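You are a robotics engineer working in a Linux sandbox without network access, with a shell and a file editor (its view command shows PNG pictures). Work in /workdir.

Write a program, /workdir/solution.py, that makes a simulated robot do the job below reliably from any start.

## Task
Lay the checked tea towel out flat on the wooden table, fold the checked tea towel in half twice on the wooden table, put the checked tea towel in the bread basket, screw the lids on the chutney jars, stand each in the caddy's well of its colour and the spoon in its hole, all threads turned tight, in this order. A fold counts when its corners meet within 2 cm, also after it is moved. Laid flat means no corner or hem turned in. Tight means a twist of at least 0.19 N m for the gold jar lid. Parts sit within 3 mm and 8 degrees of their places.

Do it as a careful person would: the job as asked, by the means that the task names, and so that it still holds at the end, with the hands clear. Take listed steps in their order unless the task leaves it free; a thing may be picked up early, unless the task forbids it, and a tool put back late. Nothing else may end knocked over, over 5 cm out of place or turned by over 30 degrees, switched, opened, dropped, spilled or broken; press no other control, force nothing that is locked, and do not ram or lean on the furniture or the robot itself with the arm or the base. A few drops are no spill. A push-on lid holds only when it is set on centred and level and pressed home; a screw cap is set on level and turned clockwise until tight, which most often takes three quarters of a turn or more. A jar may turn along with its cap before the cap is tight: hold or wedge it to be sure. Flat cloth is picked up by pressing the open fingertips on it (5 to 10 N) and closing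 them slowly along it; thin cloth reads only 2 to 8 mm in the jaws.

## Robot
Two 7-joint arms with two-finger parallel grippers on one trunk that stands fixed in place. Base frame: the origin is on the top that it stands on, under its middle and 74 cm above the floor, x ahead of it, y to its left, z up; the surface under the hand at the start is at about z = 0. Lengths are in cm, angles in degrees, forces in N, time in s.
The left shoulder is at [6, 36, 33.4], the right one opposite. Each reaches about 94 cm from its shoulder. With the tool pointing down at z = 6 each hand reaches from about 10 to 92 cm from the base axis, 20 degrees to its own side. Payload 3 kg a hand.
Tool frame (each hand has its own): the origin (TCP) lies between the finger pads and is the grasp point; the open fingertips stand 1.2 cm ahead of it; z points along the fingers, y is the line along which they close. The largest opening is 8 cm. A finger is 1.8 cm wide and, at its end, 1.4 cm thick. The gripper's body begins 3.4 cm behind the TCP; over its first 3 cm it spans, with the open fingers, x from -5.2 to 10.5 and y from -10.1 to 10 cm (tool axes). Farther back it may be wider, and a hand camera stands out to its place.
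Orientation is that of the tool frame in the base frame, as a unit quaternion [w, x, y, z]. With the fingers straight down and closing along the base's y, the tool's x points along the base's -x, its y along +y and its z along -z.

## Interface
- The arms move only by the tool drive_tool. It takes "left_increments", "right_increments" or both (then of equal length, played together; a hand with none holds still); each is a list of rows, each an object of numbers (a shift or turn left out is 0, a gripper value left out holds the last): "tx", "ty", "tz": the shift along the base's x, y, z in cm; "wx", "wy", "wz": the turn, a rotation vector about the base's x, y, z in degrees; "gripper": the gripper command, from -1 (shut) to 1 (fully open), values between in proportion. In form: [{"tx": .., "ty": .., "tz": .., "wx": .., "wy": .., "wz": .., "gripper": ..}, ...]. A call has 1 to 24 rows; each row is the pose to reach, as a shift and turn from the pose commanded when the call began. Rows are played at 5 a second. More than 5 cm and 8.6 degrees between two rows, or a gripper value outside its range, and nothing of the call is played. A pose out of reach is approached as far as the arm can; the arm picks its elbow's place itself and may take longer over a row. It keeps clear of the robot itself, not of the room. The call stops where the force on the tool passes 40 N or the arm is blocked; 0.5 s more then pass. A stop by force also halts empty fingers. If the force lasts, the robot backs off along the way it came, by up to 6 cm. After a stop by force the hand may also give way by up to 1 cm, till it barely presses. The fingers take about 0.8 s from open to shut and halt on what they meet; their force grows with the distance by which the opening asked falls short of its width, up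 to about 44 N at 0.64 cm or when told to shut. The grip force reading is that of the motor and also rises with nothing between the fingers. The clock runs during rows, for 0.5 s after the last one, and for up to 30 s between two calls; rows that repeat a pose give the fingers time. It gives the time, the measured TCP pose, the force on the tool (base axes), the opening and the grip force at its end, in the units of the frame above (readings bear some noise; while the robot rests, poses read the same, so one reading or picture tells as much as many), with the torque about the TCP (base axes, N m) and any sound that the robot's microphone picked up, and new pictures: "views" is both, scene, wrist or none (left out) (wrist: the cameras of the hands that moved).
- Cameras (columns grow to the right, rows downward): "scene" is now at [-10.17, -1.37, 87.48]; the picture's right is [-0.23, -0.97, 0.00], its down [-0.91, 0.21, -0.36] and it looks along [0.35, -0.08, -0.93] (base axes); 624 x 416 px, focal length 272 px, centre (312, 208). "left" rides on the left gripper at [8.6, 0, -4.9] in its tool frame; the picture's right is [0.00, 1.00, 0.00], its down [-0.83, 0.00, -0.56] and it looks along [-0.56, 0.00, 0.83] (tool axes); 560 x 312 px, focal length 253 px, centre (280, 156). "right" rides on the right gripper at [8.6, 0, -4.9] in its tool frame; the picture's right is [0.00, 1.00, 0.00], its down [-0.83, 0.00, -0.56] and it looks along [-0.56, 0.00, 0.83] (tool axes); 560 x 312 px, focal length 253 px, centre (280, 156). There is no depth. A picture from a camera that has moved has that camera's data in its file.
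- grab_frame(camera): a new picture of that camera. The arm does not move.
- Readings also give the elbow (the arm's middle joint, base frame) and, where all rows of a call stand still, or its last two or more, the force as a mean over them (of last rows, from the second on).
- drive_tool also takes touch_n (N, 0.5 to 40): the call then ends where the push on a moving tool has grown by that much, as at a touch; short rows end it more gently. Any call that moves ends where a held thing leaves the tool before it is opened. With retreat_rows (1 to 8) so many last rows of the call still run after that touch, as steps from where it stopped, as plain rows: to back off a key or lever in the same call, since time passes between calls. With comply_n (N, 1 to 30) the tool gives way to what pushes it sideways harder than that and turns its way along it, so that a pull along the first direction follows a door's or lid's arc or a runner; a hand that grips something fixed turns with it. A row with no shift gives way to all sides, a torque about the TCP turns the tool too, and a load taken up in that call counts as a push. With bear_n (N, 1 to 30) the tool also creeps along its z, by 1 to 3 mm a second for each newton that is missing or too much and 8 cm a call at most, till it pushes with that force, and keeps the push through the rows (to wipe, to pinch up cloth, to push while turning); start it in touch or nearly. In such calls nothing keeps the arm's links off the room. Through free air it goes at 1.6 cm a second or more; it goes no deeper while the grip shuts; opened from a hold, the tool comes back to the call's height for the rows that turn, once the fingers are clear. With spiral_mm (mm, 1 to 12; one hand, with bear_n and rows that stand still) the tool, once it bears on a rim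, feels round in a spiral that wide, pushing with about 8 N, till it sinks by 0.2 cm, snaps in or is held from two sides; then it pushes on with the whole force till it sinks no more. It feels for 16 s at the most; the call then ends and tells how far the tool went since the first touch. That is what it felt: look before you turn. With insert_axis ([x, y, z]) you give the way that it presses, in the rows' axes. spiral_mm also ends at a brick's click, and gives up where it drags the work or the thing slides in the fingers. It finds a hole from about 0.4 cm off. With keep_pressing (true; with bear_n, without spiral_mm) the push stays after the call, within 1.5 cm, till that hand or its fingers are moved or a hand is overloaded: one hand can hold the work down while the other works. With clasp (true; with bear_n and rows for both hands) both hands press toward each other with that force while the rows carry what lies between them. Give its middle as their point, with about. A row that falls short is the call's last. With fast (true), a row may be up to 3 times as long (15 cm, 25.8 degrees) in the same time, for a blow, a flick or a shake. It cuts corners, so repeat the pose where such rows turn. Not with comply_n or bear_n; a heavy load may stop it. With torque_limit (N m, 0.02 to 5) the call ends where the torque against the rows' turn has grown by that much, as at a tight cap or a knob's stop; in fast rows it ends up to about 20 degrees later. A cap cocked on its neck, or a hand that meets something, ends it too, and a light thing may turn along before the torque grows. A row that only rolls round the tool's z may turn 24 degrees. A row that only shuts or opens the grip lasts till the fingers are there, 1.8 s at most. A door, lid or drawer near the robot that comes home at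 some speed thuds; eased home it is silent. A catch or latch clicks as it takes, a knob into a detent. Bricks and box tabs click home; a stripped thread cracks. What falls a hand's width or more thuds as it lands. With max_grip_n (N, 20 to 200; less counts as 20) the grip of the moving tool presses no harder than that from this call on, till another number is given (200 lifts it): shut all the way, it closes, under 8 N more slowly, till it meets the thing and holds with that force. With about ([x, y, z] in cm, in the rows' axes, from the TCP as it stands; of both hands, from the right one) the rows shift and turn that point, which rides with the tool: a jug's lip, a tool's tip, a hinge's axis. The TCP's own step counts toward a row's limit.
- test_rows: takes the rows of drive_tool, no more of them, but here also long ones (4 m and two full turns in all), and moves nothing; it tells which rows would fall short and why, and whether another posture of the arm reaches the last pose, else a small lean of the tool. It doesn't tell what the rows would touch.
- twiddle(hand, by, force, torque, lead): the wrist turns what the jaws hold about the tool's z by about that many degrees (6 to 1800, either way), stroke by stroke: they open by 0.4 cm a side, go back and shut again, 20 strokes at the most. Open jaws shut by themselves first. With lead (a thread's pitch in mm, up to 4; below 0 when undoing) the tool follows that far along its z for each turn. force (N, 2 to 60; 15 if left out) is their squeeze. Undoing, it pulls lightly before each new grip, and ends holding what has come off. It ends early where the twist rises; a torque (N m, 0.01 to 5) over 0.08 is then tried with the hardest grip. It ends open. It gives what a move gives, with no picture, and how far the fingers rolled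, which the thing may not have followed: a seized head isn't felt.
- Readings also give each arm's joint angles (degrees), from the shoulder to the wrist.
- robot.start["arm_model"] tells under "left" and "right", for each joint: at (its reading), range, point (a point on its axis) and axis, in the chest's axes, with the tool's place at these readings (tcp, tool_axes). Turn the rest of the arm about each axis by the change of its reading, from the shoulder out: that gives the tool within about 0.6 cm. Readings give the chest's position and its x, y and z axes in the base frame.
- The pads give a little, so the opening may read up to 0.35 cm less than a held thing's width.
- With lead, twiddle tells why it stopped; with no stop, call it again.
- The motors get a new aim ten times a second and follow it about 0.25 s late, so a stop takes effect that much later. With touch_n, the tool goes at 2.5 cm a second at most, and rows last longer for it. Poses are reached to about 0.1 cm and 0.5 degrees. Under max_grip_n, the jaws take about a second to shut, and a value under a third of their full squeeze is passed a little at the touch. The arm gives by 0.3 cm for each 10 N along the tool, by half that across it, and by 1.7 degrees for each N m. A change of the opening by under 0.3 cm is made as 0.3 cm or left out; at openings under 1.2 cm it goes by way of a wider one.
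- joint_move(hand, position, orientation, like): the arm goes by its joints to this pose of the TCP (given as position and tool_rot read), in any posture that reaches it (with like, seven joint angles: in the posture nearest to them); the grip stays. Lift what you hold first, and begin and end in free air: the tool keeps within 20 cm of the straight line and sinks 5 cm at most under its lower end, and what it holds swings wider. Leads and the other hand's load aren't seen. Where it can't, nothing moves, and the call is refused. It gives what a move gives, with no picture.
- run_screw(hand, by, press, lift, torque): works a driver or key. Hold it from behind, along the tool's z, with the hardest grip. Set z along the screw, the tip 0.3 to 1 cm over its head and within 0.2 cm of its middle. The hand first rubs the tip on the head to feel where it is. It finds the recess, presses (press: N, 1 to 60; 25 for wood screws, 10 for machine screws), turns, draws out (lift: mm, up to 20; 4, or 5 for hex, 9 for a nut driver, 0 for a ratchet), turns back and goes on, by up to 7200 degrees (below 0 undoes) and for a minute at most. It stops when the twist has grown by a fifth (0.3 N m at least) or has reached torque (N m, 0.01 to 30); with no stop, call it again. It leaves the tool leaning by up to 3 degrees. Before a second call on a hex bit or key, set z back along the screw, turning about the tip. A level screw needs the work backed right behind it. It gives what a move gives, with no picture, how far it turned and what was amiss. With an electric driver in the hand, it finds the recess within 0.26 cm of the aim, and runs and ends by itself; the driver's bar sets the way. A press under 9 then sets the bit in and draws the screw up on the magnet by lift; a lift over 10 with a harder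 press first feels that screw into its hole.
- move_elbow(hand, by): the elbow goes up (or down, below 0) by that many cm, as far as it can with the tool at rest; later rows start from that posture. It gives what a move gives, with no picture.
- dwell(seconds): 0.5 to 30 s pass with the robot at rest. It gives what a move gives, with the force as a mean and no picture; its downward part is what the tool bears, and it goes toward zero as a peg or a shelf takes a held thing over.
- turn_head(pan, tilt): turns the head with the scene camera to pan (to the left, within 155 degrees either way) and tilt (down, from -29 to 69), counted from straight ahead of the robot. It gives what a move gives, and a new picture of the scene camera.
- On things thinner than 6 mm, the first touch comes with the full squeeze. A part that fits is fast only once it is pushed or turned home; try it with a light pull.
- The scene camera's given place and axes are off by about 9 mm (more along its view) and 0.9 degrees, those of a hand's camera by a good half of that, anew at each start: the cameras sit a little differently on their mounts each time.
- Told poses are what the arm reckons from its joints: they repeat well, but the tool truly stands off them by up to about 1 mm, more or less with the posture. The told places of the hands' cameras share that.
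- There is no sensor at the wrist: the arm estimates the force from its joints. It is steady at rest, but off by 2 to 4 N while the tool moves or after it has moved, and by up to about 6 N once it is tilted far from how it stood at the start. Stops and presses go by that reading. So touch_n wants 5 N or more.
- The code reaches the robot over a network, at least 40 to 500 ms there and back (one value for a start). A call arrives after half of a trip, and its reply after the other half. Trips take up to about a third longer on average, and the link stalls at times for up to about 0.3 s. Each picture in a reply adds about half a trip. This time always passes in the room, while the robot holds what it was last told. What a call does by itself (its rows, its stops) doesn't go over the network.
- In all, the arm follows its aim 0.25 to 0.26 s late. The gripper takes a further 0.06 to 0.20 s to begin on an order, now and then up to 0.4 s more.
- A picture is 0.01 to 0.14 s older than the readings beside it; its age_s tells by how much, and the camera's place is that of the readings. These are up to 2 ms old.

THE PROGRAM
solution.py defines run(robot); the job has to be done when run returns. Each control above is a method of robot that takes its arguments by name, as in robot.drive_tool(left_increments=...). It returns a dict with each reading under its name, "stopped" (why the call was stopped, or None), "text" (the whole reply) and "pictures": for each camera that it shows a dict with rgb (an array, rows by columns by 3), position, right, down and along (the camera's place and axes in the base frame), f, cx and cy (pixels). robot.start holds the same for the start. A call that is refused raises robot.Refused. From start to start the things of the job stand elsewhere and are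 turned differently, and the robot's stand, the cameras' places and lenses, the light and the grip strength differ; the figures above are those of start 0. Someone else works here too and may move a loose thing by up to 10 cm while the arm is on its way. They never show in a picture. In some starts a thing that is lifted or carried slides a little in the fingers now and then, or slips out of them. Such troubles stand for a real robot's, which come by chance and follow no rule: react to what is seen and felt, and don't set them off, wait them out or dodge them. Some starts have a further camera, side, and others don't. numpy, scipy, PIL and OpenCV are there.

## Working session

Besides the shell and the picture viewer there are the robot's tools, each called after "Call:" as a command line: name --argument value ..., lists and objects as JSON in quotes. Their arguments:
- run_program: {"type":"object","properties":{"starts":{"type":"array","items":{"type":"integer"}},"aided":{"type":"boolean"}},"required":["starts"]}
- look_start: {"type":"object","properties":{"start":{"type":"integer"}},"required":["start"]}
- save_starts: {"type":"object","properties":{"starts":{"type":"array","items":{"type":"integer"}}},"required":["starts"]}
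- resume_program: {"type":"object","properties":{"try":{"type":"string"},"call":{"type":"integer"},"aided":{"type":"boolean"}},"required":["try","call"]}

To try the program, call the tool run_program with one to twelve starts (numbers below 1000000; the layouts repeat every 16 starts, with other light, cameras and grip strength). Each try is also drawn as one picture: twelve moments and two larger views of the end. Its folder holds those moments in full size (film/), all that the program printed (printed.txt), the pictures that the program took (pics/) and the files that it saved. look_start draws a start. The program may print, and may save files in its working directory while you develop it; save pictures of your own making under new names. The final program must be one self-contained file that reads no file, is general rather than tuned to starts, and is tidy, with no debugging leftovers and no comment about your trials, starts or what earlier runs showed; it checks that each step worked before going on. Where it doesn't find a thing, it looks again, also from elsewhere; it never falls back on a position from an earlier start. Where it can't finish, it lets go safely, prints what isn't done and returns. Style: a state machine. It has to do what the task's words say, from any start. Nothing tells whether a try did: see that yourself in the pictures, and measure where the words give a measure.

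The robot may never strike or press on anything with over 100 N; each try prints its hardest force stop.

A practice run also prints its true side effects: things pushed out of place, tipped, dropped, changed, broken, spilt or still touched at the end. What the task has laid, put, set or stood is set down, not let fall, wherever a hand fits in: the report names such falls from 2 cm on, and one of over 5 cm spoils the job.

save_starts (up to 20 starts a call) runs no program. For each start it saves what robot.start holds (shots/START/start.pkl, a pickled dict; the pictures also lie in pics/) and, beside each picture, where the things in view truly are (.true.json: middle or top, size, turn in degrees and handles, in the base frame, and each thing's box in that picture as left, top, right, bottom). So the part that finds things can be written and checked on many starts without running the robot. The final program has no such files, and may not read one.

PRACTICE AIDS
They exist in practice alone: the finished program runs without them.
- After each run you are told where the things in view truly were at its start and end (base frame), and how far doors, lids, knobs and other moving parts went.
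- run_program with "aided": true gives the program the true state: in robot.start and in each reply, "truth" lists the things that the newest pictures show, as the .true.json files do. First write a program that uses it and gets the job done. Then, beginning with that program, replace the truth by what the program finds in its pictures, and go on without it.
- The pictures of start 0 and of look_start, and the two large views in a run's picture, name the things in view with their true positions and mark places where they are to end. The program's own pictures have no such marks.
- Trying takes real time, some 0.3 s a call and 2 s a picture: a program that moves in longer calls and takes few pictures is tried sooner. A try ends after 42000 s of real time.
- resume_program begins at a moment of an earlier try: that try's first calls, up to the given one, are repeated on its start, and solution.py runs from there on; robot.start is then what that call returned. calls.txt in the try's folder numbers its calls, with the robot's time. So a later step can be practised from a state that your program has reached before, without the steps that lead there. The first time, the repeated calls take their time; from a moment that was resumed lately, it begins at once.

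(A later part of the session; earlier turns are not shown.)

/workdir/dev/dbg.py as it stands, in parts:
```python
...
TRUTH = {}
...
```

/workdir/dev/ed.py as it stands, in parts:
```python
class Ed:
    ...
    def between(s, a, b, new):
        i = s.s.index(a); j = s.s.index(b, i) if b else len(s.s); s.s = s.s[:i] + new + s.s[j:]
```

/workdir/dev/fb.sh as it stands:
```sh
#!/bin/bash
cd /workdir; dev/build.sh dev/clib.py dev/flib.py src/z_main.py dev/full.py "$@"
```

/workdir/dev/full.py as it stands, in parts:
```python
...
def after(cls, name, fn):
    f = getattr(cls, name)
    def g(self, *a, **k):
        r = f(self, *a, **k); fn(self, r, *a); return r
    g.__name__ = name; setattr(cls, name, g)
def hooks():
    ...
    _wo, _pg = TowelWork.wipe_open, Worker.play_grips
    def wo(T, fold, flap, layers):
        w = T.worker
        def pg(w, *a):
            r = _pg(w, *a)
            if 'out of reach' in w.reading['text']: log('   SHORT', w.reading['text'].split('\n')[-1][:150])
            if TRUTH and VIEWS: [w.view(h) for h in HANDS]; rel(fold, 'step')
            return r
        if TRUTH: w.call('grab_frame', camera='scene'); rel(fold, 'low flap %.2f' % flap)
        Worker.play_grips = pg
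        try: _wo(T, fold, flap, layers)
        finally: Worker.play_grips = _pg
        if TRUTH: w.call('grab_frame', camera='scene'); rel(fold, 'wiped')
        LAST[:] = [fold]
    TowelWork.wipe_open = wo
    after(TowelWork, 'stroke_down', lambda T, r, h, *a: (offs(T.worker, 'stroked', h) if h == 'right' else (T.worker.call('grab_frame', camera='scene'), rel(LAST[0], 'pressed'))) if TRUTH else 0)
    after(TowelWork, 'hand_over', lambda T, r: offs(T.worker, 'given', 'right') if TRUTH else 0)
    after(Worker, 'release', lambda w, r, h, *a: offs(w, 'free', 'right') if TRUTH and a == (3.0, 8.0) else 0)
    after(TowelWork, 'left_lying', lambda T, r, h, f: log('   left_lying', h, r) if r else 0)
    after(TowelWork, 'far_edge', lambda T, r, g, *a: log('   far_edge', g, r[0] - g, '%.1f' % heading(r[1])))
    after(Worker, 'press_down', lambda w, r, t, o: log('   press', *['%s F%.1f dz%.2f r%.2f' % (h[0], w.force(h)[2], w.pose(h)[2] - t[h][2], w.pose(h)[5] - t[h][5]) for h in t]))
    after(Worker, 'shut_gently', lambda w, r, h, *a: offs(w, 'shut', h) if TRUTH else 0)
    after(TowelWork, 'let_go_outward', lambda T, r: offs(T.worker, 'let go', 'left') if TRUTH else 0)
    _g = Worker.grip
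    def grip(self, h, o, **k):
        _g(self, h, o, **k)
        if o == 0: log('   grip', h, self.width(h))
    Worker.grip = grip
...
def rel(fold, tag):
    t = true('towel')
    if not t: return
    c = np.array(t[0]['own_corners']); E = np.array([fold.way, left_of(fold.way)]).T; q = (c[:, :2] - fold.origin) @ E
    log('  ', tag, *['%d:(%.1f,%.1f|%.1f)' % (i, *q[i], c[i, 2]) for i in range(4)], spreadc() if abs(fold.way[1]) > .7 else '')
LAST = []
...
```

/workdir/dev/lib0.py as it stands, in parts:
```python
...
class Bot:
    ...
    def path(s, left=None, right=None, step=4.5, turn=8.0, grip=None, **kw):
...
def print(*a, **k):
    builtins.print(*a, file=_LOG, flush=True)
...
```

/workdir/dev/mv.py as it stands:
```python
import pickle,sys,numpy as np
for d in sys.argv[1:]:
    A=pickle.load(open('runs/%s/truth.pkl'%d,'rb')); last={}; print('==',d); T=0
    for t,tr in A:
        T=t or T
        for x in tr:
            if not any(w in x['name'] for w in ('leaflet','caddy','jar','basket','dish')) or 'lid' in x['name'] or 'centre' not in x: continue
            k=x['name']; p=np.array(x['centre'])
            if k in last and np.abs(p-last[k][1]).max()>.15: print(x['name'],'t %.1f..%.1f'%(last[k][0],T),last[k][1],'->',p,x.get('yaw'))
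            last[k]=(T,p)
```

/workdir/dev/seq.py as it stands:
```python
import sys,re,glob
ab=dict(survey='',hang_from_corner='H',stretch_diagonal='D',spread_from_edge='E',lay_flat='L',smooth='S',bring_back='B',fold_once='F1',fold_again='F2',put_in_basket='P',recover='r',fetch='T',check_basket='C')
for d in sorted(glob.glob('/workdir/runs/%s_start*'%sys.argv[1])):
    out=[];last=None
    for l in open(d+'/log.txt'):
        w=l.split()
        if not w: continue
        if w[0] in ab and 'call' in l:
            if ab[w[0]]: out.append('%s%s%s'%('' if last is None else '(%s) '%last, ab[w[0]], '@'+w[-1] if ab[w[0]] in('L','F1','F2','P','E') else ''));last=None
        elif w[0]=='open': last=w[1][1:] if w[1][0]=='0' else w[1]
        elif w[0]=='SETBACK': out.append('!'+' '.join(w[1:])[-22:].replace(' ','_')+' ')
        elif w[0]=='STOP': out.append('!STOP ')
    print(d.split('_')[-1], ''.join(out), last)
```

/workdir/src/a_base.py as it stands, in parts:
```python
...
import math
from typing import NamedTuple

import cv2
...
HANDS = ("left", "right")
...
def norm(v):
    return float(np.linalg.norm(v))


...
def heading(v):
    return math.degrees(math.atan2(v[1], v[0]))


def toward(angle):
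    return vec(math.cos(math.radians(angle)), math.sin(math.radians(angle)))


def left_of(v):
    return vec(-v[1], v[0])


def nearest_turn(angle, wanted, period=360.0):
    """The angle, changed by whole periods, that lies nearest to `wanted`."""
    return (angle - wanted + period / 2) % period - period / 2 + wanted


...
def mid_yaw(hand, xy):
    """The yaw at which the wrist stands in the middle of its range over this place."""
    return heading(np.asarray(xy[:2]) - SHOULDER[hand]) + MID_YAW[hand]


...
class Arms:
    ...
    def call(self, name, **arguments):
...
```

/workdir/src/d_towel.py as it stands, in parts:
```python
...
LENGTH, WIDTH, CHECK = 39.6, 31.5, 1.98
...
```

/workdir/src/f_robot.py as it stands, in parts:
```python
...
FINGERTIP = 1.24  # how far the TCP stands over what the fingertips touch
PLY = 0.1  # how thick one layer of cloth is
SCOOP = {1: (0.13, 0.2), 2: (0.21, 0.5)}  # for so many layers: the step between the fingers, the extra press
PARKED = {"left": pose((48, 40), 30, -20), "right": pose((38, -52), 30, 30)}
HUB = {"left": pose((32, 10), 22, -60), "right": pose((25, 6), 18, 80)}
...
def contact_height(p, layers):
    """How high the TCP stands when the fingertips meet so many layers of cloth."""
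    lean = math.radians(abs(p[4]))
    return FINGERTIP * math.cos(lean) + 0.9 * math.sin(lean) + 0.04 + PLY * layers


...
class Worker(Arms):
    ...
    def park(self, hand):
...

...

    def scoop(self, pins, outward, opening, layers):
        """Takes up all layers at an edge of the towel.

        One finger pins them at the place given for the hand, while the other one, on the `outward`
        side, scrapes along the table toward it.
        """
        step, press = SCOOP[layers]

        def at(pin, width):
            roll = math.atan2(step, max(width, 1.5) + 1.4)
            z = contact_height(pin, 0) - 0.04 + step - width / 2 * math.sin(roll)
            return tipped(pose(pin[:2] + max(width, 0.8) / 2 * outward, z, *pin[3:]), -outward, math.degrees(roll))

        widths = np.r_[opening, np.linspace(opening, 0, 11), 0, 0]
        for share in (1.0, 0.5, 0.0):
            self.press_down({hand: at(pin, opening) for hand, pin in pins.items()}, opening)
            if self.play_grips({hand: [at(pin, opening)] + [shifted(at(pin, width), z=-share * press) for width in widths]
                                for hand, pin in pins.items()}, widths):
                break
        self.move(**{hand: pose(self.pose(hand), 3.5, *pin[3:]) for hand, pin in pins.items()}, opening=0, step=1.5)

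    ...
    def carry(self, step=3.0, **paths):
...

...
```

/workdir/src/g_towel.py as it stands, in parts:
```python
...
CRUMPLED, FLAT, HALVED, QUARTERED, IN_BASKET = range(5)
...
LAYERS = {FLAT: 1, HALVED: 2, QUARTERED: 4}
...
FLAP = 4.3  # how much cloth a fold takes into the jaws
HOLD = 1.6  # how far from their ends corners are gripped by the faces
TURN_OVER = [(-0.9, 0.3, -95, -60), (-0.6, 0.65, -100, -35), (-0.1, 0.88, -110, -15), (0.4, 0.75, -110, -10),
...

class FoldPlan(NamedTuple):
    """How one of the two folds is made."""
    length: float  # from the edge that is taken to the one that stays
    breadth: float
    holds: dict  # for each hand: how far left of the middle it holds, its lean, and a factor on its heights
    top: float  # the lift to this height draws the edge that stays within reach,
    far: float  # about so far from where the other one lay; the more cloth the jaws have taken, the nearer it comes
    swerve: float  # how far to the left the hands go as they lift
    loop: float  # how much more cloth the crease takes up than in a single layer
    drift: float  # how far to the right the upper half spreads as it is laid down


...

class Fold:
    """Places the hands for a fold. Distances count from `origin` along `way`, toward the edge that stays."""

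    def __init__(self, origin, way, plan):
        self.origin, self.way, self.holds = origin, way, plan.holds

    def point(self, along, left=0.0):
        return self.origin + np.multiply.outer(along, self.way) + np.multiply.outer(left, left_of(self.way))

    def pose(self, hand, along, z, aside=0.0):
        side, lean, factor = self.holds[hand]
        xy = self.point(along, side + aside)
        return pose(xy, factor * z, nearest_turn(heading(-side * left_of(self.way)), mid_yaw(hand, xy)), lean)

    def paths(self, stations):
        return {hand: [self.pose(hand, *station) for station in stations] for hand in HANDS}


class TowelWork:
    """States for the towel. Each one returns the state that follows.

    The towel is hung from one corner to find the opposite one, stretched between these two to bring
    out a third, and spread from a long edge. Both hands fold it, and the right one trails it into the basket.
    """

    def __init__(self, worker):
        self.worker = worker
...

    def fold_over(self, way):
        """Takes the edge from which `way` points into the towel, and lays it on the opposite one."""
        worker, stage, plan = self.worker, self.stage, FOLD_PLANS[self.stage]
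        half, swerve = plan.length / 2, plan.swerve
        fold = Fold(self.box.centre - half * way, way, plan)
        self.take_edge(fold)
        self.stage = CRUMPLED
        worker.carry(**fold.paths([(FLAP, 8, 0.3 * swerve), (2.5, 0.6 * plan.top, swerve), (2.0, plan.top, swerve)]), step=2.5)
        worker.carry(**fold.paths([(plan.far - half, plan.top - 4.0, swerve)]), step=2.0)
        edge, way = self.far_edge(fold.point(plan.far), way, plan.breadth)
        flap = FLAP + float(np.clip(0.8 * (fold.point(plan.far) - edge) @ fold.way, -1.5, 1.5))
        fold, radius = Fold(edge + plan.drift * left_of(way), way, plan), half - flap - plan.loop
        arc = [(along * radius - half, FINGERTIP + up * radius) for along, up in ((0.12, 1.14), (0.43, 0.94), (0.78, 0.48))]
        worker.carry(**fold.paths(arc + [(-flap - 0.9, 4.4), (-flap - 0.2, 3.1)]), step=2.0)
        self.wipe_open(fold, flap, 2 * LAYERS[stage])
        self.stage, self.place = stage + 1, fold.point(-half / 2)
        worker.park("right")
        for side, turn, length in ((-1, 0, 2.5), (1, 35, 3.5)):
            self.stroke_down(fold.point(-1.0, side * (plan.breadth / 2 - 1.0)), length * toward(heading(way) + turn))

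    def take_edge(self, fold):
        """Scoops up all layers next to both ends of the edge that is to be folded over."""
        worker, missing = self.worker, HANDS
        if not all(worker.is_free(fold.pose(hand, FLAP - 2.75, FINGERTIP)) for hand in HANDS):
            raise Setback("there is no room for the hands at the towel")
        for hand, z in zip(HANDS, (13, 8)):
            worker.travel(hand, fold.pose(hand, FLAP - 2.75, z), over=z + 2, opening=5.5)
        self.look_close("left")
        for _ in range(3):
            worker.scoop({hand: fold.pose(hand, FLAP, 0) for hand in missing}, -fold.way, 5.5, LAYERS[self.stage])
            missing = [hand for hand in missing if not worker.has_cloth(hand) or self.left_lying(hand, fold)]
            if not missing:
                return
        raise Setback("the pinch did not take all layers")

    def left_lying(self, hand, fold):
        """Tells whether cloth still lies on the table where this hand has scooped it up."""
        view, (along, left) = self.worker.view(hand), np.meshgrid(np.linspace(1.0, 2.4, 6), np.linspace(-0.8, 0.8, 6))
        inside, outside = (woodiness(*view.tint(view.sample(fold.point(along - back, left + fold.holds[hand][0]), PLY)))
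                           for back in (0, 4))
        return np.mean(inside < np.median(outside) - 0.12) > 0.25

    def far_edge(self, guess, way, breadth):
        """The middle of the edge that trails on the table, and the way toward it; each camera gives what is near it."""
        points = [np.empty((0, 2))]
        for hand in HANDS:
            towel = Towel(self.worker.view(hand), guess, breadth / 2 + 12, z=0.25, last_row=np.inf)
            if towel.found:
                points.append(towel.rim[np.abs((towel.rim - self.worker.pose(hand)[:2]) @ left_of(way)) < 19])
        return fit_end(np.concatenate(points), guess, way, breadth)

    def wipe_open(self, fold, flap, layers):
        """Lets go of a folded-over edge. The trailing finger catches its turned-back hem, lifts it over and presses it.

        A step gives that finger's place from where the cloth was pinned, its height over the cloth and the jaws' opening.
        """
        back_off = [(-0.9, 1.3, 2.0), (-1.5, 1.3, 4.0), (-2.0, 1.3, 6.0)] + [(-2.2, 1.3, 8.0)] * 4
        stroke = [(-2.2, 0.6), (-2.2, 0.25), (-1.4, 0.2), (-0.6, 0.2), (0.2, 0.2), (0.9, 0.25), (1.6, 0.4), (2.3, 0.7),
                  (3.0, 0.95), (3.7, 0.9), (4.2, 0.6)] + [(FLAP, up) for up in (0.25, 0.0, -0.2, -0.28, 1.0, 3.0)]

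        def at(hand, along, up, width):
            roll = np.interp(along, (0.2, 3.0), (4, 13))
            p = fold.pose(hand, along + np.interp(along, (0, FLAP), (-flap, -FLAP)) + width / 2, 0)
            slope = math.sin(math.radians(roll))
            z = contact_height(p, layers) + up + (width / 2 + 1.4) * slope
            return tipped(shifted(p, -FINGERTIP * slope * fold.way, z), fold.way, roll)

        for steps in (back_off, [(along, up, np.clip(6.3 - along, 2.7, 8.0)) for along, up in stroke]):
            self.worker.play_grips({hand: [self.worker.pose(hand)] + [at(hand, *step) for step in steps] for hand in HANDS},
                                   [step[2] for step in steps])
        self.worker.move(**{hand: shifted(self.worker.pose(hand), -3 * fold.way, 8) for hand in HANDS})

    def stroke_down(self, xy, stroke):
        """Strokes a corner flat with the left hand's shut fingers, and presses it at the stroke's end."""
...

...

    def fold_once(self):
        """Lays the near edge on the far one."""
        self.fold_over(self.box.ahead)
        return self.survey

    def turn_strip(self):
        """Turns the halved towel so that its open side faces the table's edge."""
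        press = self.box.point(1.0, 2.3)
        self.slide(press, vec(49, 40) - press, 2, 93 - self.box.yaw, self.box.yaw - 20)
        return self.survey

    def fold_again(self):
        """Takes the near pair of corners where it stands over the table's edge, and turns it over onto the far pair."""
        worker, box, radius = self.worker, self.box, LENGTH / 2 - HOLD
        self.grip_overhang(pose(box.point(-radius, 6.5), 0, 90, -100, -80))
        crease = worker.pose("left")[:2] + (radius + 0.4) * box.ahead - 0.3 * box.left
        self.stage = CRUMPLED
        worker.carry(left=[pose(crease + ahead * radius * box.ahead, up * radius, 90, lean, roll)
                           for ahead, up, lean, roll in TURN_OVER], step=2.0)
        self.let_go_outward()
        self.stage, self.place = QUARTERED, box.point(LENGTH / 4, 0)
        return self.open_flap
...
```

```bash
cd /workdir; grep -l "no longer\|left the tool\|no hold" runs/*/log.txt | while read f; do echo $f $(grep -h "^SETBACK.*\(no longer\|left the tool\|no hold\)" $f | cut -c9-80 | sort | uniq -c | tr '\n' ';'); done | cut -c1-220; for d in runs/{050,052,090,110,114,133,135,159}_*; do [ -f $d/truth.pkl ] && python3 dev/mv.py ${d##*/} 2>/dev/null | grep -v leaflet | python3 -c "
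import sys,re,numpy as np
for l in sys.stdin:
    m=re.findall(r'\[([^\]]*)\]',l)
    if len(m)==2:
        a,b=[np.array(x.split(),float) for x in m]
        if np.linalg.norm((a-b)[:2])>.9 and abs(a[2]-b[2])<.1 and a[2]<3.1: print('$d',l.strip()[:130])
"; done; sed -n 1,200p runs/159_start34/log.txt | grep -vE "^(MOUNTS|WOOD|POSTS)|pinch|taut|press|noreach" | cut -c1-165 | sed -n 12,60p
```

```text
runs/012_start0/log.txt
runs/012_start3/log.txt
runs/014_start9/log.txt
runs/030_start9/log.txt
runs/052_start5/log.txt 4 take_spoon the spoon is no longer where it was;
runs/054_start12/log.txt 1 the left hand has no hold on the towel; 1 the right hand has no hold on the towel;
runs/058_start4/log.txt 1 the left hand has no hold on the towel;
runs/059_start1/log.txt
runs/074_start4/log.txt
runs/076_start4/log.txt
runs/077_start4/log.txt 1 the left hand has no hold on the towel;
runs/090_start2/log.txt
runs/090_start6/log.txt
runs/104_start3/log.txt 1 the right hand has no hold on the towel;
runs/110_start1/log.txt
runs/110_start10/log.txt 1 the towel is no longer where it was;
runs/110_start4/log.txt
runs/110_start5/log.txt 1 stopped in row 10 (left hand): the held thing left the tool;
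runs/110_start7/log.txt 1 the spoon is no longer where it was;
runs/110_start9/log.txt
runs/114_start0/log.txt
runs/114_start10/log.txt 1 the towel is no longer where it was;
runs/114_start12/log.txt
runs/114_start6/log.txt
runs/114_start8/log.txt
runs/120_start6/log.txt 1 the left hand has no hold on the towel;
runs/133_start18/log.txt 1 stopped in row 2 (right hand): the held thing left the tool;
runs/135_start24/log.txt
runs/135_start28/log.txt 1 stopped in row 21 (right hand): the held thing left the tool;
runs/135_start30/log.txt
runs/135_start33/log.txt 1 the towel is no longer where it was;
runs/136_start16/log.txt
runs/148_start29/log.txt
runs/159_start39/log.txt 1 stopped in row 4 (right hand): the held thing left the tool; 2 the green jar is no longer where it was;
runs/159_start40/log.txt
runs/159_start42/log.txt
runs/159_start39 cilantro chutney jar t 1724.0..1725.4 [30.3 21.9  3. ] -> [31.7 22.3  3. ] -145.0
runs/159_start39 cilantro chutney jar t 1725.4..1729.0 [31.7 22.3  3. ] -> [31.8 18.3  3. ] 141.0
runs/159_start39 cilantro chutney jar t 1742.0..1743.4 [31.5 18.4  3. ] -> [30.5 18.8  3. ] 108.0
runs/159_start39 cilantro chutney jar t 1744.4..1746.8 [29.7 18.9  3. ] -> [28.4 20.1  3. ] 80.0
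runs/159_start39 cilantro chutney jar t 1906.9..1910.5 [28.5 19.6  3. ] -> [29.1 18.5  3. ] -136.0
   look l True [55.82 28.89] 23.4x39.4 y4.7 s7.35 e0.23 (46.3,7.8|0.88) (43.3,47.6|0.75) 
         open 0.70 top 4.1 [[46.5,8.0,0.1],[69.7,20.1,0.1],[69.8,47.3,0.1],[45.1,46.8,0.1]] 
lay_flat  177.4 call 116
survey  218.6 call 135
   look l True [53.43 29.91] 31.4x39.7 y4.1 s2.21 e0.78 (70.4,11.3|0.89) (67.5,50.8|0.86) (38.9,49.3|0.81) (39.7,8.8|0.64) 
         open 0.98 top 2.0 [[39.8,9.5,0.2],[70.4,11.3,0.3],[67.2,50.7,0.1],[40.8,46.7,0.1]] 
smooth  228.8 call 141
survey  238.2 call 146
   look l True [57.38 30.17] 31.8x39.3 y4.2 s1.58 e0.84 (74.3,11.6|0.88) (43.2,9.3|0.87) (71.4,51.1|0.85) (41.9,49.2|0.78) 
         open 0.98 top 2.2 [[43.3,9.8,0.1],[74.3,11.6,0.3],[71.2,51.0,0.1],[42.5,47.5,0.1]] 
hang_from_corner  240.9 call 149
stretch_diagonal  271.7 call 160
   look r False [51.93 24.26] 12.9x28.8 y28.2 s4.74 e0.59 (53.4,8.1|0.74) 
         open 0.39 top 14.9 [[55.1,54.2,14.6],[44.2,37.9,0.3],[53.6,8.3,0.1],[44.2,23.1,1.5]] 
spread_from_edge  310.2 call 177
   look l True [48.68 28.46] 19.1x38.5 y1.3 s7.68 e0.16  
         open 0.52 top 3.4 [[38.2,52.2,1.3],[54.3,33.9,0.1],[41.5,4.1,2.4],[57.7,21.8,0.1]] 
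survey  317.1 call 182
   look l True [48.64 27.8 ] 19.2x39.4 y1.4 s7.54 e0.12  
         open 0.54 top 1.5 [[38.2,52.2,1.3],[54.3,33.9,0.1],[38.1,3.2,0.9],[57.7,21.7,0.1]] 
hang_from_corner  324.4 call 188
stretch_diagonal  353.9 call 199
   look r False [46.13 24.19] 14.5x23.0 y-36.5 s9.92 e0.10  
         open 0.33 top 14.9 [[37.1,17.8,0.4],[51.9,21.2,0.4],[52.1,56.3,13.7],[48.8,34.9,0.3]] 
SETBACK there is no room for the hand at the towel
stretch_diagonal: there is no room for the hand at the towel
recover  358.8 call 202
survey  372.1 call 210
   look l False [50.29 31.07] 14.7x28.3 y-28.4 s5.61 e0.14 (57.1,21.3|0.73) 
         open 0.30 top 4.8 [[37.1,17.9,0.4],[51.9,21.1,0.4],[53.9,47.2,3.4],[48.8,34.9,0.3]] 
   look l False [50.27 31.05] 14.8x28.2 y-28.3 s5.63 e0.14 (57.1,21.3|0.72) 
         open 0.30 top 4.8 [[37.1,17.9,0.4],[51.9,21.1,0.4],[53.9,47.2,3.4],[48.8,34.9,0.3]] 
hang_from_corner  378.1 call 216
stretch_diagonal  418.8 call 228
   look r False [45.65 28.36] 18.1x17.3 y-37.7 s3.63 e0.26  
         open 0.41 top 14.6 [[47.1,42.9,0.7],[54.7,50.4,11.3],[51.6,23.7,0.9],[45.8,21.0,0.1]] 
spread_from_edge  461.0 call 245
   look l False [45.64 25.1 ] 19.1x37.4 y-6.2 s7.89 e0.13 (55.0,15.7|0.88) (60.7,34.6|0.87) (42.9,48.5|0.64) 
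         open 0.52 top 3.7 [[60.8,34.3,0.6],[43.4,48.1,0.1],[55.1,15.9,0.5],[39.0,5.3,0.1]] 
survey  468.2 call 250
   look l False [45.41 24.33] 18.9x38.9 y-6.4 s8.15 e0.15 (54.8,15.4|0.89) (60.9,34.4|0.87) (42.9,48.5|0.65) 
         open 0.53 top 2.7 [[60.8,34.3,0.6],[43.4,48.1,0.1],[54.9,15.6,0.4],[38.9,5.5,0.1]] 
   look l True [45.28 24.02] 19.3x38.7 y-10.1 s7.42 e0.15 (60.9,34.6|0.89) (55.1,15.5|0.88) (43.1,48.5|0.60) 
         open 0.53 top 2.7 [[60.8,34.3,0.6],[43.4,48.1,0.1],[54.9,15.6,0.4],[38.9,5.5,0.1]] 
hang_from_corner  477.7 call 259
stretch_diagonal  513.1 call 271
   look r False [48.38 32.84] 12.9x6.3 y-44.7 s2.34 e0.00  
         open 0.19 top 14.6 [[51.3,50.5,0.6],[52.1,25.3,0.1],[53.6,54.9,13.8],[50.1,38.5,1.2]] 
SETBACK there is no room for the hand at the towel
```

```bash
cd /workdir && for r in 110_start10 114_start10 135_start33 110_start5 133_start18 135_start28 110_start7; do echo == $r; grep -vE "^(MOUNTS|WOOD|POSTS)|press|noreach" runs/$r/log.txt | grep -m1 -B4 -A5 "^SETBACK.*\(no longer\|left the tool\)" | cut -c1-140; done; python3 dev/seq.py 159 133 135 114 | cut -c1-200
```

```text
== 110_start10
   pinch l [  54.8    19.61 -192.52] w0.24
stretch_diagonal  795.0 call 414
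   look r False [50.3  30.32] 9.8x7.4 y-41.4 s2.06 e0.00  
         open 0.23 top 13.8 [[50.7,23.0,0.7],[55.1,41.2,1.1],[63.4,35.1,1.7],[53.3,54.0,13.1]] 
SETBACK the towel is no longer where it was
stretch_diagonal: the towel is no longer where it was
recover  802.9 call 420
survey  815.3 call 427
   look l True [51.84 37.38] 13.3x22.7 y16.8 s6.67 e0.16  
         open 0.21 top 5.2 [[50.7,23.1,0.8],[56.5,42.8,0.7],[62.5,34.8,1.2],[55.4,39.5,2.7]] 
== 114_start10
         open 0.80 top 4.4 [[48.9,7.1,0.1],[62.4,17.8,0.5],[68.6,47.9,0.1],[40.3,45.5,0.1]] 
   look l True [57.81 29.06] 29.5x37.5 y10.1 s8.33 e0.08 (48.9,6.7|0.88) (40.1,45.4|0.88) 
         open 0.80 top 4.4 [[48.9,7.1,0.1],[62.4,17.8,0.5],[68.6,47.9,0.1],[40.3,45.5,0.1]] 
lay_flat  176.2 call 128
SETBACK the towel is no longer where it was
lay_flat: the towel is no longer where it was
recover  188.6 call 135
survey  199.5 call 143
   look l True [57.86 29.08] 29.5x37.5 y10.1 s8.37 e0.08 (40.1,45.4|0.89) (48.8,6.8|0.88) 
         open 0.80 top 4.4 [[48.9,7.1,0.1],[62.4,17.8,0.5],[68.6,47.9,0.1],[40.3,45.5,0.1]] 
== 135_start33
   taut 44.9 [ 1.8 -1.   1. ]
spread_from_edge  128.4 call 93
   look l True [49.82 29.07] 19.8x37.2 y-1.8 s8.23 e0.11 (63.9,32.6|0.88) (61.8,20.7|0.88) 
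         open 0.52 top 3.4 [[61.9,20.8,0.1],[42.2,5.4,0.4],[63.7,32.6,0.1],[39.2,51.0,0.1]] 
SETBACK the towel is no longer where it was
spread_from_edge: the towel is no longer where it was
recover  135.6 call 99
    elbow l [110, 40, -120, 142, 38] -> [135, 25, -142, 144, 18]
    elbow r [-137, 67, 121, 150, -53] -> [-163, 42, 139, 153, -30]
survey  149.2 call 109
== 110_start5
         open 0.37 top 12.8 [[37.6,24.8,1.0],[51.7,12.9,0.1],[41.1,33.4,0.8],[52.5,53.2,11.0]] 
   pinch r [52.19 14.3  87.2 ] w0.37
   taut 44.7 [ 0.6 -3.2 -1.4]
  STOP 1229.2 stopped in row 10 (left hand): the held thing left the tool; the commanded pose is now the measured one
SETBACK stopped in row 10 (left hand): the held thing left the tool
stretch_diagonal: stopped in row 10 (left hand): the held thing left the tool
recover  1229.2 call 708
survey  1244.2 call 715
   look l True [57.39 10.74] 18.2x15.5 y-42.5 s3.81 e0.28 (68.2,6.2|0.69) (51.6,19.8|0.65) 
         open 0.21 top 6.4 [[60.4,9.4,0.1],[54.0,13.0,3.7],[64.8,12.0,0.4],[51.3,20.5,0.7]] 
== 133_start18
         open 0.26 top 1.5 [[59.2,36.9,0.5],[59.6,35.9,0.6],[59.6,36.4,0.1],[59.7,36.8,0.5]] SPREAD 1.08
put_in_basket  417.6 call 225
   basket (array([ 21.5, -57. ]), 4) ([21.6, -57.0], 4.0)
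  STOP 442.4 stopped in row 2 (right hand): the held thing left the tool; the commanded pose is now the measured one
SETBACK stopped in row 2 (right hand): the held thing left the tool
put_in_basket: stopped in row 2 (right hand): the held thing left the tool
recover  442.4 call 238
survey  452.5 call 244
   look l True [53.13 25.91] 16.2x20.1 y8.9 s0.43 e0.82 (46.7,14.7|0.89) (62.7,16.9|0.88) (43.8,34.5|0.88) 
         open 0.26 top 1.5 [[59.1,37.1,0.5],[59.5,36.0,0.6],[59.5,36.6,0.1],[59.6,37.0,0.5]] SPREAD 1.17
== 135_start28
         open 0.28 top 14.5 [[37.5,37.6,1.4],[53.7,53.9,14.5],[49.6,23.2,0.7],[49.1,39.1,0.1]] 
   pinch r [ 47.62  26.78 117.85] w0.45
   taut 31.5 [ 0.7 -0.8  1.4]
  STOP 318.9 stopped in row 21 (right hand): the held thing left the tool; the commanded pose is now the measured one
SETBACK stopped in row 21 (right hand): the held thing left the tool
stretch_diagonal: stopped in row 21 (right hand): the held thing left the tool
recover  318.9 call 191
    elbow l [51, -33, -53, 143, -30] -> [30, -24, -34, 144, -16]
    elbow r [-137, 67, 121, 150, -53] -> [-161, 43, 137, 153, -31]
survey  334.9 call 201
== 110_start7
check_basket  935.6 call 508
   basket (array([ 18.5, -58.5]), 3) ([18.5, -58.3], 4.0)
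   BASKET [ 18.5 -58.5] 3 open 0.26 top 4.0 [[30.7,-63.5,0.9],[27.4,-63.4,2.1],[28.0,-64.8,0.6],[26.1,-65.6,2.0]] SPREAD 5.17
take_spoon green 940.3 call 511
SETBACK the spoon is no longer where it was
take_spoon: the spoon is no longer where it was
recover green 951.7 call 522
take_spoon green 951.7 call 522
   grip left 0.78
cap_jar green 976.8 call 541
start32 (.31) HD(.44) E@91(.68) L@119(.97) B(1.00) F1@152(.50) B(.51) F2@195(.26) P@260C!STOP !STOP !ot_slide_into_its_well r None
start34 (.31) HD(.43) E@91(.70) L@116(.98) S(.98) HD(.39) E@177(.54) HD!_the_hand_at_the_towel (.33) r(.30) HD(.41) E@245(.53) HD!_the_hand_at_the_towel (.19) r(.18) HD(.25) E@313(.36) HD(.44) E@355(.
start35 (.31) HD(.43) E@93(.66) L@118(.99) B(1.00) F1@151!STOP !STOP (.51) B(.51) F2@199(.27) P@262C!STOP !STOP  None
start36 (.31) HD(.43) E@91(.68) L@119(.97) B(.99) F1@152(.52) B(.52) F2@195(.26) P@260!.4,_-15.0,_-15.0,_0.0] r!2.0,_2.2,_-15.3,_16.9] !owel_is_not_to_be_seen r!2.0,_2.2,_-15.1,_17.5] !owel_is_not_to_
start37 (.31) HD(.43) E@100(.72) L@128(.97) B(.99) F1@161(.52) B(.52) F2@204(.26) P@267C!STOP  None
start38 (.31) HD(.43) E@99(.69) L@127(.99) B(1.00) F1@160(.50) B(.53) F2@203(.26) P@266C None
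start39 (.31) HD(.46) E@91!STOP (.69) L@120(.98) S(1.00) F1@153(.48) B(.49) B(.49) F2@203(.27) P@268C!no_longer_where_it_was r!no_longer_where_it_was r!STOP !STOP !ld_thing_left_the_tool rr None
start40 (.31) HD(.46) E@91(.72) L@116(.98) B(1.00) B(1.00) F1@157(.52) B(.52) F2@200(.27) P@265C!_lie_inside_the_basket rHD(.37) E@324(.51) H!STOP D(.29) E@364(.52) HD(.45) E@404(.69) L@429!STOP (.98)
start41 (.31) HD(.45) E@93(.73) L@118(.98) S(1.00) B(.99) F1@159!STOP (.52) B(.51) F2@205(.26) P@268C None
start42 (.31) HD(.42) E@91(.73) L@119(.97) B(.99) F1@152(.51) B(.51) F2@195!STOP (.26) P@260C!STOP !STOP  None
```

```bash
cd /workdir && sed -n '/^put_in_basket/,$p' runs/159_start36/log.txt | cut -c1-260 | head -14; grep -h STOP runs/159_*/log.txt | cut -c1-130 | awk '{$2="";$6="";print}' | sort | uniq -c | sort -rn | head -12; grep -B3 -A6 "did not slide" runs/159_start32/log.txt | cut -c1-200 | head -24
```

```text
put_in_basket  439.9 call 260
   free c2 [ 11.4 -63.9   3.2] 3:(-0.3,0.4,-2.3) 0:(-1.5,-1.3,-2.3) 1:(-1.4,-1.1,-2.6) SPREAD 3.15 mid [19.7, -57.8, 1.1] w 2.96 3.02 call 267
    noreach r [ 15. -61.   8.   2. -15.  17.] -> [ 15. -59.   6. -15. -15.   0.] [-162, 17, 88, 163, -40, 45, -41] row 2, 3 (row 2: joint 1 at its end (1 is at the shoulder); short by 1.8 cm and 23.0 degrees; another posture of the arm reaches t
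    noreach r [ 15. -61.   8.   2. -15.  17.] -> [ 15. -59.   6. -15. -15.   0.] [-162, 17, 88, 163, -40, 45, -41] row 2, 3, 4, 5, 6, 7, 8 (row 2: joint 1 at its end (1 is at the shoulder); short by 68.5 cm and 0.0 degrees; another posture of th
    noreach r [ 15. -61.   8.   2. -15.  17.] -> [ 15. -59.   6. -15. -15.   0.] [-163, 13, 89, 164, -34, 43, -45] row 2, 3 (row 2: joint 1 at its end (1 is at the shoulder); short by 1.9 cm and 23.0 degrees; another posture of the arm reaches t
    noreach r [ 15. -61.   8.   2. -15.  17.] -> [ 15. -59.   6. -15. -15.   0.] [-163, 13, 89, 164, -34, 43, -45] row 2, 3, 4, 5, 6, 7, 8 (row 2: joint 1 at its end (1 is at the shoulder); short by 68.5 cm and 0.0 degrees; another posture of th
SETBACK the right hand cannot reach [15.4, -59.4, 6.4, -15.0, -15.0, 0.0]
put_in_basket: the right hand cannot reach [15.4, -59.4, 6.4, -15.0, -15.0, 0.0]
recover  457.8 call 279
SETBACK the right hand fell short of [14.9, -61.2, 12.0, 2.2, -15.3, 16.9]
survey  461.6 call 283
    noreach r [ 15. -61.   8.   2. -15.  17.] -> [ 24. -53.  34.  45. -26.   0.] [-163, 22, 87, 162, -44, 49, -38] row 1, 2, 3, 4 (row 1: joint 1 at its end (1 is at the shoulder); short by 13.8 cm and 0.0 degrees; another posture of the arm rea
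    noreach r [ 15. -61.   8.   2. -15.  17.] -> [ 24. -53.  34.  45. -26.   0.] [-163, 22, 87, 162, -44, 49, -38] row 1, 2, 3, 4, 5, 6, 7, 8 (row 1: joint 1 at its end (1 is at the shoulder); short by 13.8 cm and 0.0 degrees; another posture of
    noreach r [ 15. -61.   8.   2. -15.  17.] -> [ 24. -53.  34.  45. -26.   0.] [-163, 20, 88, 163, -42, 48, -40] row 1, 2, 3, 4 (row 1: joint 1 at its end (1 is at the shoulder); short by 13.8 cm and 0.0 degrees; another posture of the arm rea
      7 STOP  stopped in row  (right hand): the arm was blocked (hand on something outside); the commanded pose is now the measur
      3 STOP  stopped in row  (left hand): the held thing left the tool; the commanded pose is now the measured one
      2 STOP  stopped in row  (left hand): the force on the tool passed its limit at 54 N (the readings are from after the stop);
      1 STOP  stopped in row  (right hand): the held thing left the tool; the commanded pose is now the measured one
      1 STOP  stopped in row  (right hand): the force on the tool passed its limit at 56 N (the readings are from after the stop)
      1 STOP  stopped in row  (left hand): the force on the tool passed its limit at 55 N (the readings are from after the stop);
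      1 STOP  stopped in row  (left hand): the force on the tool passed its limit at 40 N (the readings are from after the stop);
    noreach r [ 30.   6.  13.  45. -22.   0.] -> [ 26.  14.  28.  45. -26.   0.] [32, 20, 27, 124, -4, 59, 17] row 5, 6, 7 (row 5: the arm would meet the other arm; short by 2.1 cm and 7.0 degrees; no
stand_jar green 778.8 call 448
   grip right 5.36
SETBACK the jar did not slide into its well
stand_jar: the jar did not slide into its well
recover green 801.6 call 462
    noreach r [ 31.  19.  12. 168.  -0.   0.] -> [ 26.  14.  28.  45. -26.   0.] [49, 28, 18, 116, -13, 39, -94] row 3, 4, 5 (row 3: the arm would meet the other arm; short by 1.7 cm and 15.0 degrees;
    noreach r [ 31.  19.  12. 168.  -0.   0.] -> [ 26.  14.  28.  45. -26.   0.] [49, 28, 18, 116, -13, 39, -94] row 6, 7, 8 (row 6: the arm would meet the other arm; short by 2.1 cm and 7.0 degrees; 
stand_jar green 820.3 call 477
   grip right 5.35
stand_spoon green 851.2 call 496
```

```bash
cd /workdir && grep -l joint_move dev/*.py old/*.py; cp src/g_towel.py old/g_towel_174.py; cp src/h_jars.py old/h_jars_174.py; python3 - <<'E'
import sys; sys.path.insert(0,'dev'); from ed import Ed
with Ed('src/g_towel.py') as e:
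    e.between("class FoldPlan(NamedTuple):", "class TowelWork:", '''class Fold:
    """Places the hands for the first fold. Distances count from `origin` along `way`, toward the edge that stays."""

    HOLDS = {"left": (18.5, 0, 0.96), "right": (-17.5, -15, 1.0)}  # how far left of the middle, lean, a factor on heights

    def __init__(self, origin, way):
        self.origin, self.way = origin, way

    def point(self, along, left=0.0):
        return self.origin + np.multiply.outer(along, self.way) + np.multiply.outer(left, left_of(self.way))

    def pose(self, hand, along, z):
        side, lean, factor = self.HOLDS[hand]
        xy = self.point(along, side)
        return pose(xy, factor * z, nearest_turn(heading(-side * left_of(self.way)), mid_yaw(hand, xy)), lean)

    def paths(self, stations):
        return {hand: [self.pose(hand, *station) for station in stations] for hand in HANDS}


''')
    e.between("    def fold_over(self, way):", "    def take_edge(self, fold):", "")
    e.rep('"""Scoops up all layers next to both ends', '"""Scoops up the cloth next to both ends')
    e.rep("-fold.way, 5.5, LAYERS[self.stage])", "-fold.way, 5.5)")
    e.rep(" or self.left_lying(hand, fold)]", "]")
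    e.rep("the pinch did not take all layers", "the towel's edge could not be taken")
    e.between("    def left_lying(", "    def far_edge(", "")
    e.rep("def far_edge(self, guess, way, breadth):", "def far_edge(self, guess, way):")
    e.rep("guess, breadth / 2 + 12,", "guess, LENGTH / 2 + 12,")
    e.rep("guess, way, breadth)\n", "guess, way, LENGTH)\n")
    e.rep("def wipe_open(self, fold, flap, layers):", "def wipe_open(self, fold, flap):")
    e.rep("z = contact_height(p, layers) + up +", "z = contact_height(p, 2) + up +")
    e.between("    def fold_once(self):", "    def turn_strip(self):", '''    def fold_once(self):
        """Lifts the near edge, which draws the far one within reach, and lays it on that."""
        worker, half = self.worker, WIDTH / 2
        fold = Fold(self.box.point(-half, 0), self.box.ahead)
        self.take_edge(fold)
        self.stage = CRUMPLED
        worker.carry(**fold.paths([(FLAP, 8), (2.5, 11.1), (2.0, 18.5)]), step=2.5)
        worker.carry(**fold.paths([(DRAWN_TO - half, 14.5)]), step=2.0)
        edge, way = self.far_edge(fold.point(DRAWN_TO), fold.way)
        flap = FLAP + float(np.clip(0.8 * (fold.point(DRAWN_TO) - edge) @ fold.way, -1.5, 1.5))
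        fold, radius = Fold(edge, way), half - flap
        arc = [(along * radius - half, FINGERTIP + up * radius) for along, up in ((0.12, 1.14), (0.43, 0.94), (0.78, 0.48))]
        worker.carry(**fold.paths(arc + [(-flap - 0.9, 4.4), (-flap - 0.2, 3.1)]), step=2.0)
        self.wipe_open(fold, flap)
        self.stage, self.place = HALVED, fold.point(-half / 2)
        worker.park("right")
        for side, turn, length in ((-1, 0, 2.5), (1, 35, 3.5)):
            self.stroke_down(fold.point(-1.0, side * (LENGTH / 2 - 1.0)), length * toward(heading(way) + turn))
        return self.survey

''')
    e.rep("HOLD = 1.6 ", "DRAWN_TO = 20.1  # how near the far edge comes to where the lifted one lay; nearer if the jaws took more\nHOLD = 1.6 ")
with Ed('src/a_base.py') as e:
    e.rep("from typing import NamedTuple\n", "")
with Ed('src/f_robot.py') as e:
    e.between("SCOOP = {", "PARKED =", "")
    e.rep('''    def scoop(self, pins, outward, opening, layers):
        """Takes up all layers at an edge of the towel.

        One finger pins them at''', '''    def scoop(self, pins, outward, opening):
        """Takes up an edge of the towel.

        One finger pins it at''')
    e.rep("        step, press = SCOOP[layers]\n", "        step, press = 0.13, 0.2  # how much higher the pinning finger stands, and the extra press while closing\n")
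with Ed('dev/full.py') as e:
    e.rep("def wo(T, fold, flap, layers):", "def wo(T, fold, flap):"); e.rep("_wo(T, fold, flap, layers)", "_wo(T, fold, flap)")
    e.between("    after(TowelWork, 'left_lying'", "    after(TowelWork, 'far_edge'", "")
    e.between("    after(TowelWork, 'stroke_down'", "    after(TowelWork, 'hand_over'", "    after(TowelWork, 'fold_once', lambda T, r: (T.worker.call('grab_frame', camera='scene'), rel(LAST[0], 'pressed')) if TRUTH else 0)\n")
E
cat dev/j3.py; grep -A3 "^screw_lid" runs/159_start{35,37,42}/log.txt | grep -E "screw|STOP" | cut -c1-110; grep -h "^  *look l" -A1 runs/159_start3[2579]/log.txt runs/133_start*/log.txt | grep -B1 "open 0.9[0-9]" | grep -v "^--" | paste - - | cut -c1-230 | sed 's/  */ /g' | head -24
```

```text
def run(robot):
    w = Worker(robot); J = JarWork(w); fails = 0
    _fd = Worker.feel_down
    def fd(self, hand, z, **k):
        r = _fd(self, hand, z, **k); log('    feel', hand[0], self.pose(hand)[:4], 'aim %.2f' % z); return r
    Worker.feel_down = fd
    _pl = JarWork.press_on_lid
    def pl(self, jar):
        r = _pl(self, jar); log('    press %.2f' % r); return r
    JarWork.press_on_lid = pl
    def cal():
        J.calibrate_cameras(); log([l.mount for l in w.lenses.values()]); return J.choose_step
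    state = cal
    while state and fails < 5:
        if state.__name__ != 'choose_step': log(state.__name__, J.colour, w.reading['time_s'], J.spoon_tip if J.spoon_tip is not None else '')
        try: state = state()
        except Setback as e:
            log('SETBACK', state.__name__, e); fails += 1
            try: J.recover()
            except Setback as e: log('SETBACK in recover', e)
            state = state if state is cal else J.choose_step
    log('end', J.undone(), w.reading['time_s'], round(time.time() - _T0))
    pickle.dump(TRUTH.get('all'), open('truth.pkl', 'wb'))
runs/159_start35/log.txt:screw_lid green 595.0 call 327
runs/159_start35/log.txt-  STOP 615.9 stopped in row 15 (right hand): the arm was blocked (hand on something o
runs/159_start35/log.txt-  STOP 633.8 stopped in row 14 (right hand): the arm was blocked (hand on something o
runs/159_start35/log.txt:screw_lid red 695.3 call 389
runs/159_start37/log.txt:screw_lid green 512.0 call 330
runs/159_start37/log.txt-  STOP 530.8 stopped in row 14 (right hand): the arm was blocked (hand on something o
runs/159_start37/log.txt:screw_lid red 599.1 call 391
runs/159_start42/log.txt:screw_lid green 602.0 call 319
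runs/159_start42/log.txt:screw_lid red 704.6 call 379
runs/159_start42/log.txt-  STOP 728.9 stopped in row 14 (right hand): the arm was blocked (hand on something o
 look l True [54.82 29.52] 31.5x39.7 y0.2 s0.48 e0.92 (70.4,9.8|0.89) (70.5,49.4|0.86) (39.6,9.4|0.72) (39.4,49.4|0.68) 	 open 0.97 top 1.3 [[39.8,9.8,0.2],[70.4,9.6,0.3],[70.5,49.1,0.1],[39.8,49.0,0.2]] 
 look l True [54.96 29.19] 31.6x39.6 y0.9 s0.51 e0.93 (70.8,9.5|0.89) (70.4,49.4|0.88) (39.4,48.9|0.71) (40.1,8.8|0.67) 	 open 0.99 top 1.3 [[39.9,9.5,0.3],[70.6,9.4,0.4],[70.5,49.1,0.1],[39.7,48.6,0.1]] 
 look l True [54.63 29.35] 31.6x39.8 y0.3 s0.57 e0.93 (70.4,9.7|0.88) (70.4,49.3|0.87) (39.1,49.4|0.74) (39.5,8.9|0.64) 	 open 0.97 top 1.4 [[39.9,9.8,0.3],[70.5,9.6,0.1],[70.3,49.1,0.1],[39.5,49.1,0.2]] 
 look l True [59.08 29.89] 31.9x39.5 y0.1 s0.45 e0.92 (74.7,10.1|0.90) (43.5,49.9|0.87) (43.5,9.8|0.87) (74.9,49.7|0.86) 	 open 0.99 top 0.9 [[43.8,10.5,0.1],[74.8,10.1,0.1],[74.8,49.6,0.1],[43.8,49.5,0.1]] 
 look l True [55.04 29.07] 31.3x39.8 y0.8 s1.16 e0.87 (70.7,49.0|0.89) (70.7,9.4|0.86) (39.7,49.1|0.70) (40.9,8.7|0.68) 	 open 0.98 top 1.6 [[40.1,9.3,0.3],[70.6,9.4,0.4],[70.6,48.7,0.1],[39.8,48.6,0.1]] 
 look l True [54.08 28.15] 31.5x39.7 y-2.1 s2.02 e0.77 (70.5,47.5|0.89) (68.8,7.7|0.89) (39.6,48.9|0.76) (39.8,8.4|0.75) 	 open 0.98 top 1.6 [[41.7,10.2,0.1],[68.6,8.0,0.4],[70.3,47.3,0.1],[39.6,48.5,0.1]] 
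 look l True [58.01 28.05] 31.8x39.4 y-2.2 s0.53 e0.92 (74.5,47.5|0.89) (41.4,9.4|0.88) (72.6,7.6|0.87) (43.0,48.4|0.87) 	 open 0.98 top 1.0 [[41.7,9.5,0.1],[72.5,7.9,0.4],[74.2,47.3,0.1],[43.2,48.2,0.1]] 
 look l True [60.35 28.95] 31.8x39.5 y-2.4 s0.54 e0.91 (74.9,8.4|0.88) (77.0,48.3|0.88) (43.8,10.2|0.87) (45.6,49.4|0.86) 	 open 0.99 top 1.0 [[43.9,10.4,0.1],[74.6,8.7,0.4],[76.6,48.2,0.1],[45.5,49.2,0.1]] 
 look l True [55.17 29.48] 31.6x39.5 y-0.0 s0.55 e0.91 (70.5,9.7|0.87) (70.7,49.4|0.85) (39.7,49.4|0.74) 	 open 0.99 top 1.3 [[40.1,10.2,0.3],[70.2,9.8,0.5],[70.6,49.3,0.1],[39.8,49.0,0.1]] 
 look l True [59.27 29.82] 31.8x39.4 y-0.4 s0.70 e0.90 (74.4,9.9|0.88) (43.8,49.7|0.85) (74.9,49.7|0.85) (43.6,9.9|0.81) 	 open 0.98 top 1.0 [[43.8,10.6,0.1],[74.2,10.1,0.5],[74.7,49.6,0.1],[43.8,49.5,0.1]] 
 look l True [55.03 29.12] 31.6x39.6 y-0.0 s0.70 e0.87 (70.7,48.9|0.88) (70.5,9.2|0.87) (39.7,49.1|0.76) 	 open 0.98 top 1.4 [[40.2,9.8,0.4],[70.3,9.7,0.7],[70.5,48.7,0.1],[39.8,48.8,0.2]] 
 look l True [59.23 29.83] 31.9x39.3 y-0.1 s0.63 e0.90 (74.7,49.6|0.88) (43.8,49.7|0.87) (74.6,9.9|0.86) (43.9,9.9|0.71) 	 open 0.98 top 1.2 [[44.0,10.6,0.2],[74.4,10.4,0.7],[74.7,49.5,0.1],[43.8,49.4,0.1]] 
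 look l True [53.94 29.67] 31.1x37.6 y-4.0 s2.33 e0.60 (71.0,47.3|0.85) (65.8,8.7|0.79) (39.7,49.4|0.78) (40.0,9.5|0.64) 	 open 0.90 top 3.1 [[41.2,10.4,0.1],[65.7,8.8,0.4],[70.5,47.1,0.1],[39.7,49.0,0.1]] 
 look l True [57.72 29.13] 31.8x38.8 y-5.4 s2.09 e0.66 (75.3,47.0|0.85) (44.0,50.0|0.84) (40.8,10.3|0.71) (70.7,9.4|0.65) 	 open 0.97 top 1.7 [[40.9,10.8,0.1],[70.6,9.4,0.5],[74.7,46.9,0.1],[43.9,49.6,0.1]] 
 look l False [53.7 28.46] 31.0x38.8 y-4.3 s2.87 e0.33 (70.5,46.9|0.87) (66.3,7.6|0.87) 	 open 0.93 top 3.0 [[41.1,9.7,0.6],[66.3,7.2,0.1],[70.3,46.5,0.1],[39.7,47.8,0.3]] 
 look l True [57.5 28.17] 31.7x39.0 y-4.5 s1.58 e0.70 (74.7,46.5|0.87) (43.3,48.7|0.87) (70.4,7.3|0.80) (42.1,9.3|0.69) 	 open 0.97 top 2.1 [[43.3,10.1,0.2],[70.6,6.9,0.1],[74.5,46.2,0.1],[43.4,48.3,0.1]] 
 look l True [54.44 28.32] 29.1x39.5 y-3.5 s1.87 e0.77 (70.2,46.8|0.87) (66.5,7.3|0.86) (39.1,9.1|0.67) 	 open 0.91 top 2.6 [[41.6,10.1,0.1],[66.7,7.4,0.5],[70.2,46.5,0.1],[39.8,48.7,0.1]] 
 look l True [57.15 28.09] 31.7x39.2 y-4.5 s0.83 e0.89 (74.2,46.7|0.88) (39.7,9.8|0.87) (42.9,48.9|0.87) (70.5,7.1|0.86) 	 open 0.98 top 0.9 [[40.2,10.1,0.1],[70.7,7.2,0.5],[74.0,46.4,0.1],[43.3,48.5,0.1]] 
 look l True [60.91 28.37] 31.6x39.1 y-4.5 s0.78 e0.89 (77.8,46.8|0.88) (43.6,10.1|0.87) (46.7,49.0|0.86) (74.3,7.4|0.85) 	 open 0.98 top 0.9 [[43.9,10.4,0.1],[74.4,7.4,0.5],[77.7,46.6,0.1],[47.0,48.6,0.1]] 
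 look l True [55.03 29.12] 31.6x39.6 y-0.0 s0.56 e0.92 (70.5,9.5|0.89) (70.6,49.0|0.88) (39.8,49.2|0.71) 	 open 0.97 top 1.3 [[40.0,9.7,0.3],[70.4,9.7,0.5],[70.6,48.9,0.1],[39.8,48.7,0.1]] 
 look l True [59.25 29.94] 31.8x39.3 y-0.9 s0.72 e0.90 (43.9,49.9|0.88) (43.2,10.2|0.87) (74.3,10.1|0.87) (75.0,49.6|0.87) 	 open 0.98 top 1.0 [[43.4,10.7,0.1],[74.1,10.3,0.5],[75.0,49.4,0.1],[44.0,49.6,0.1]] 
```

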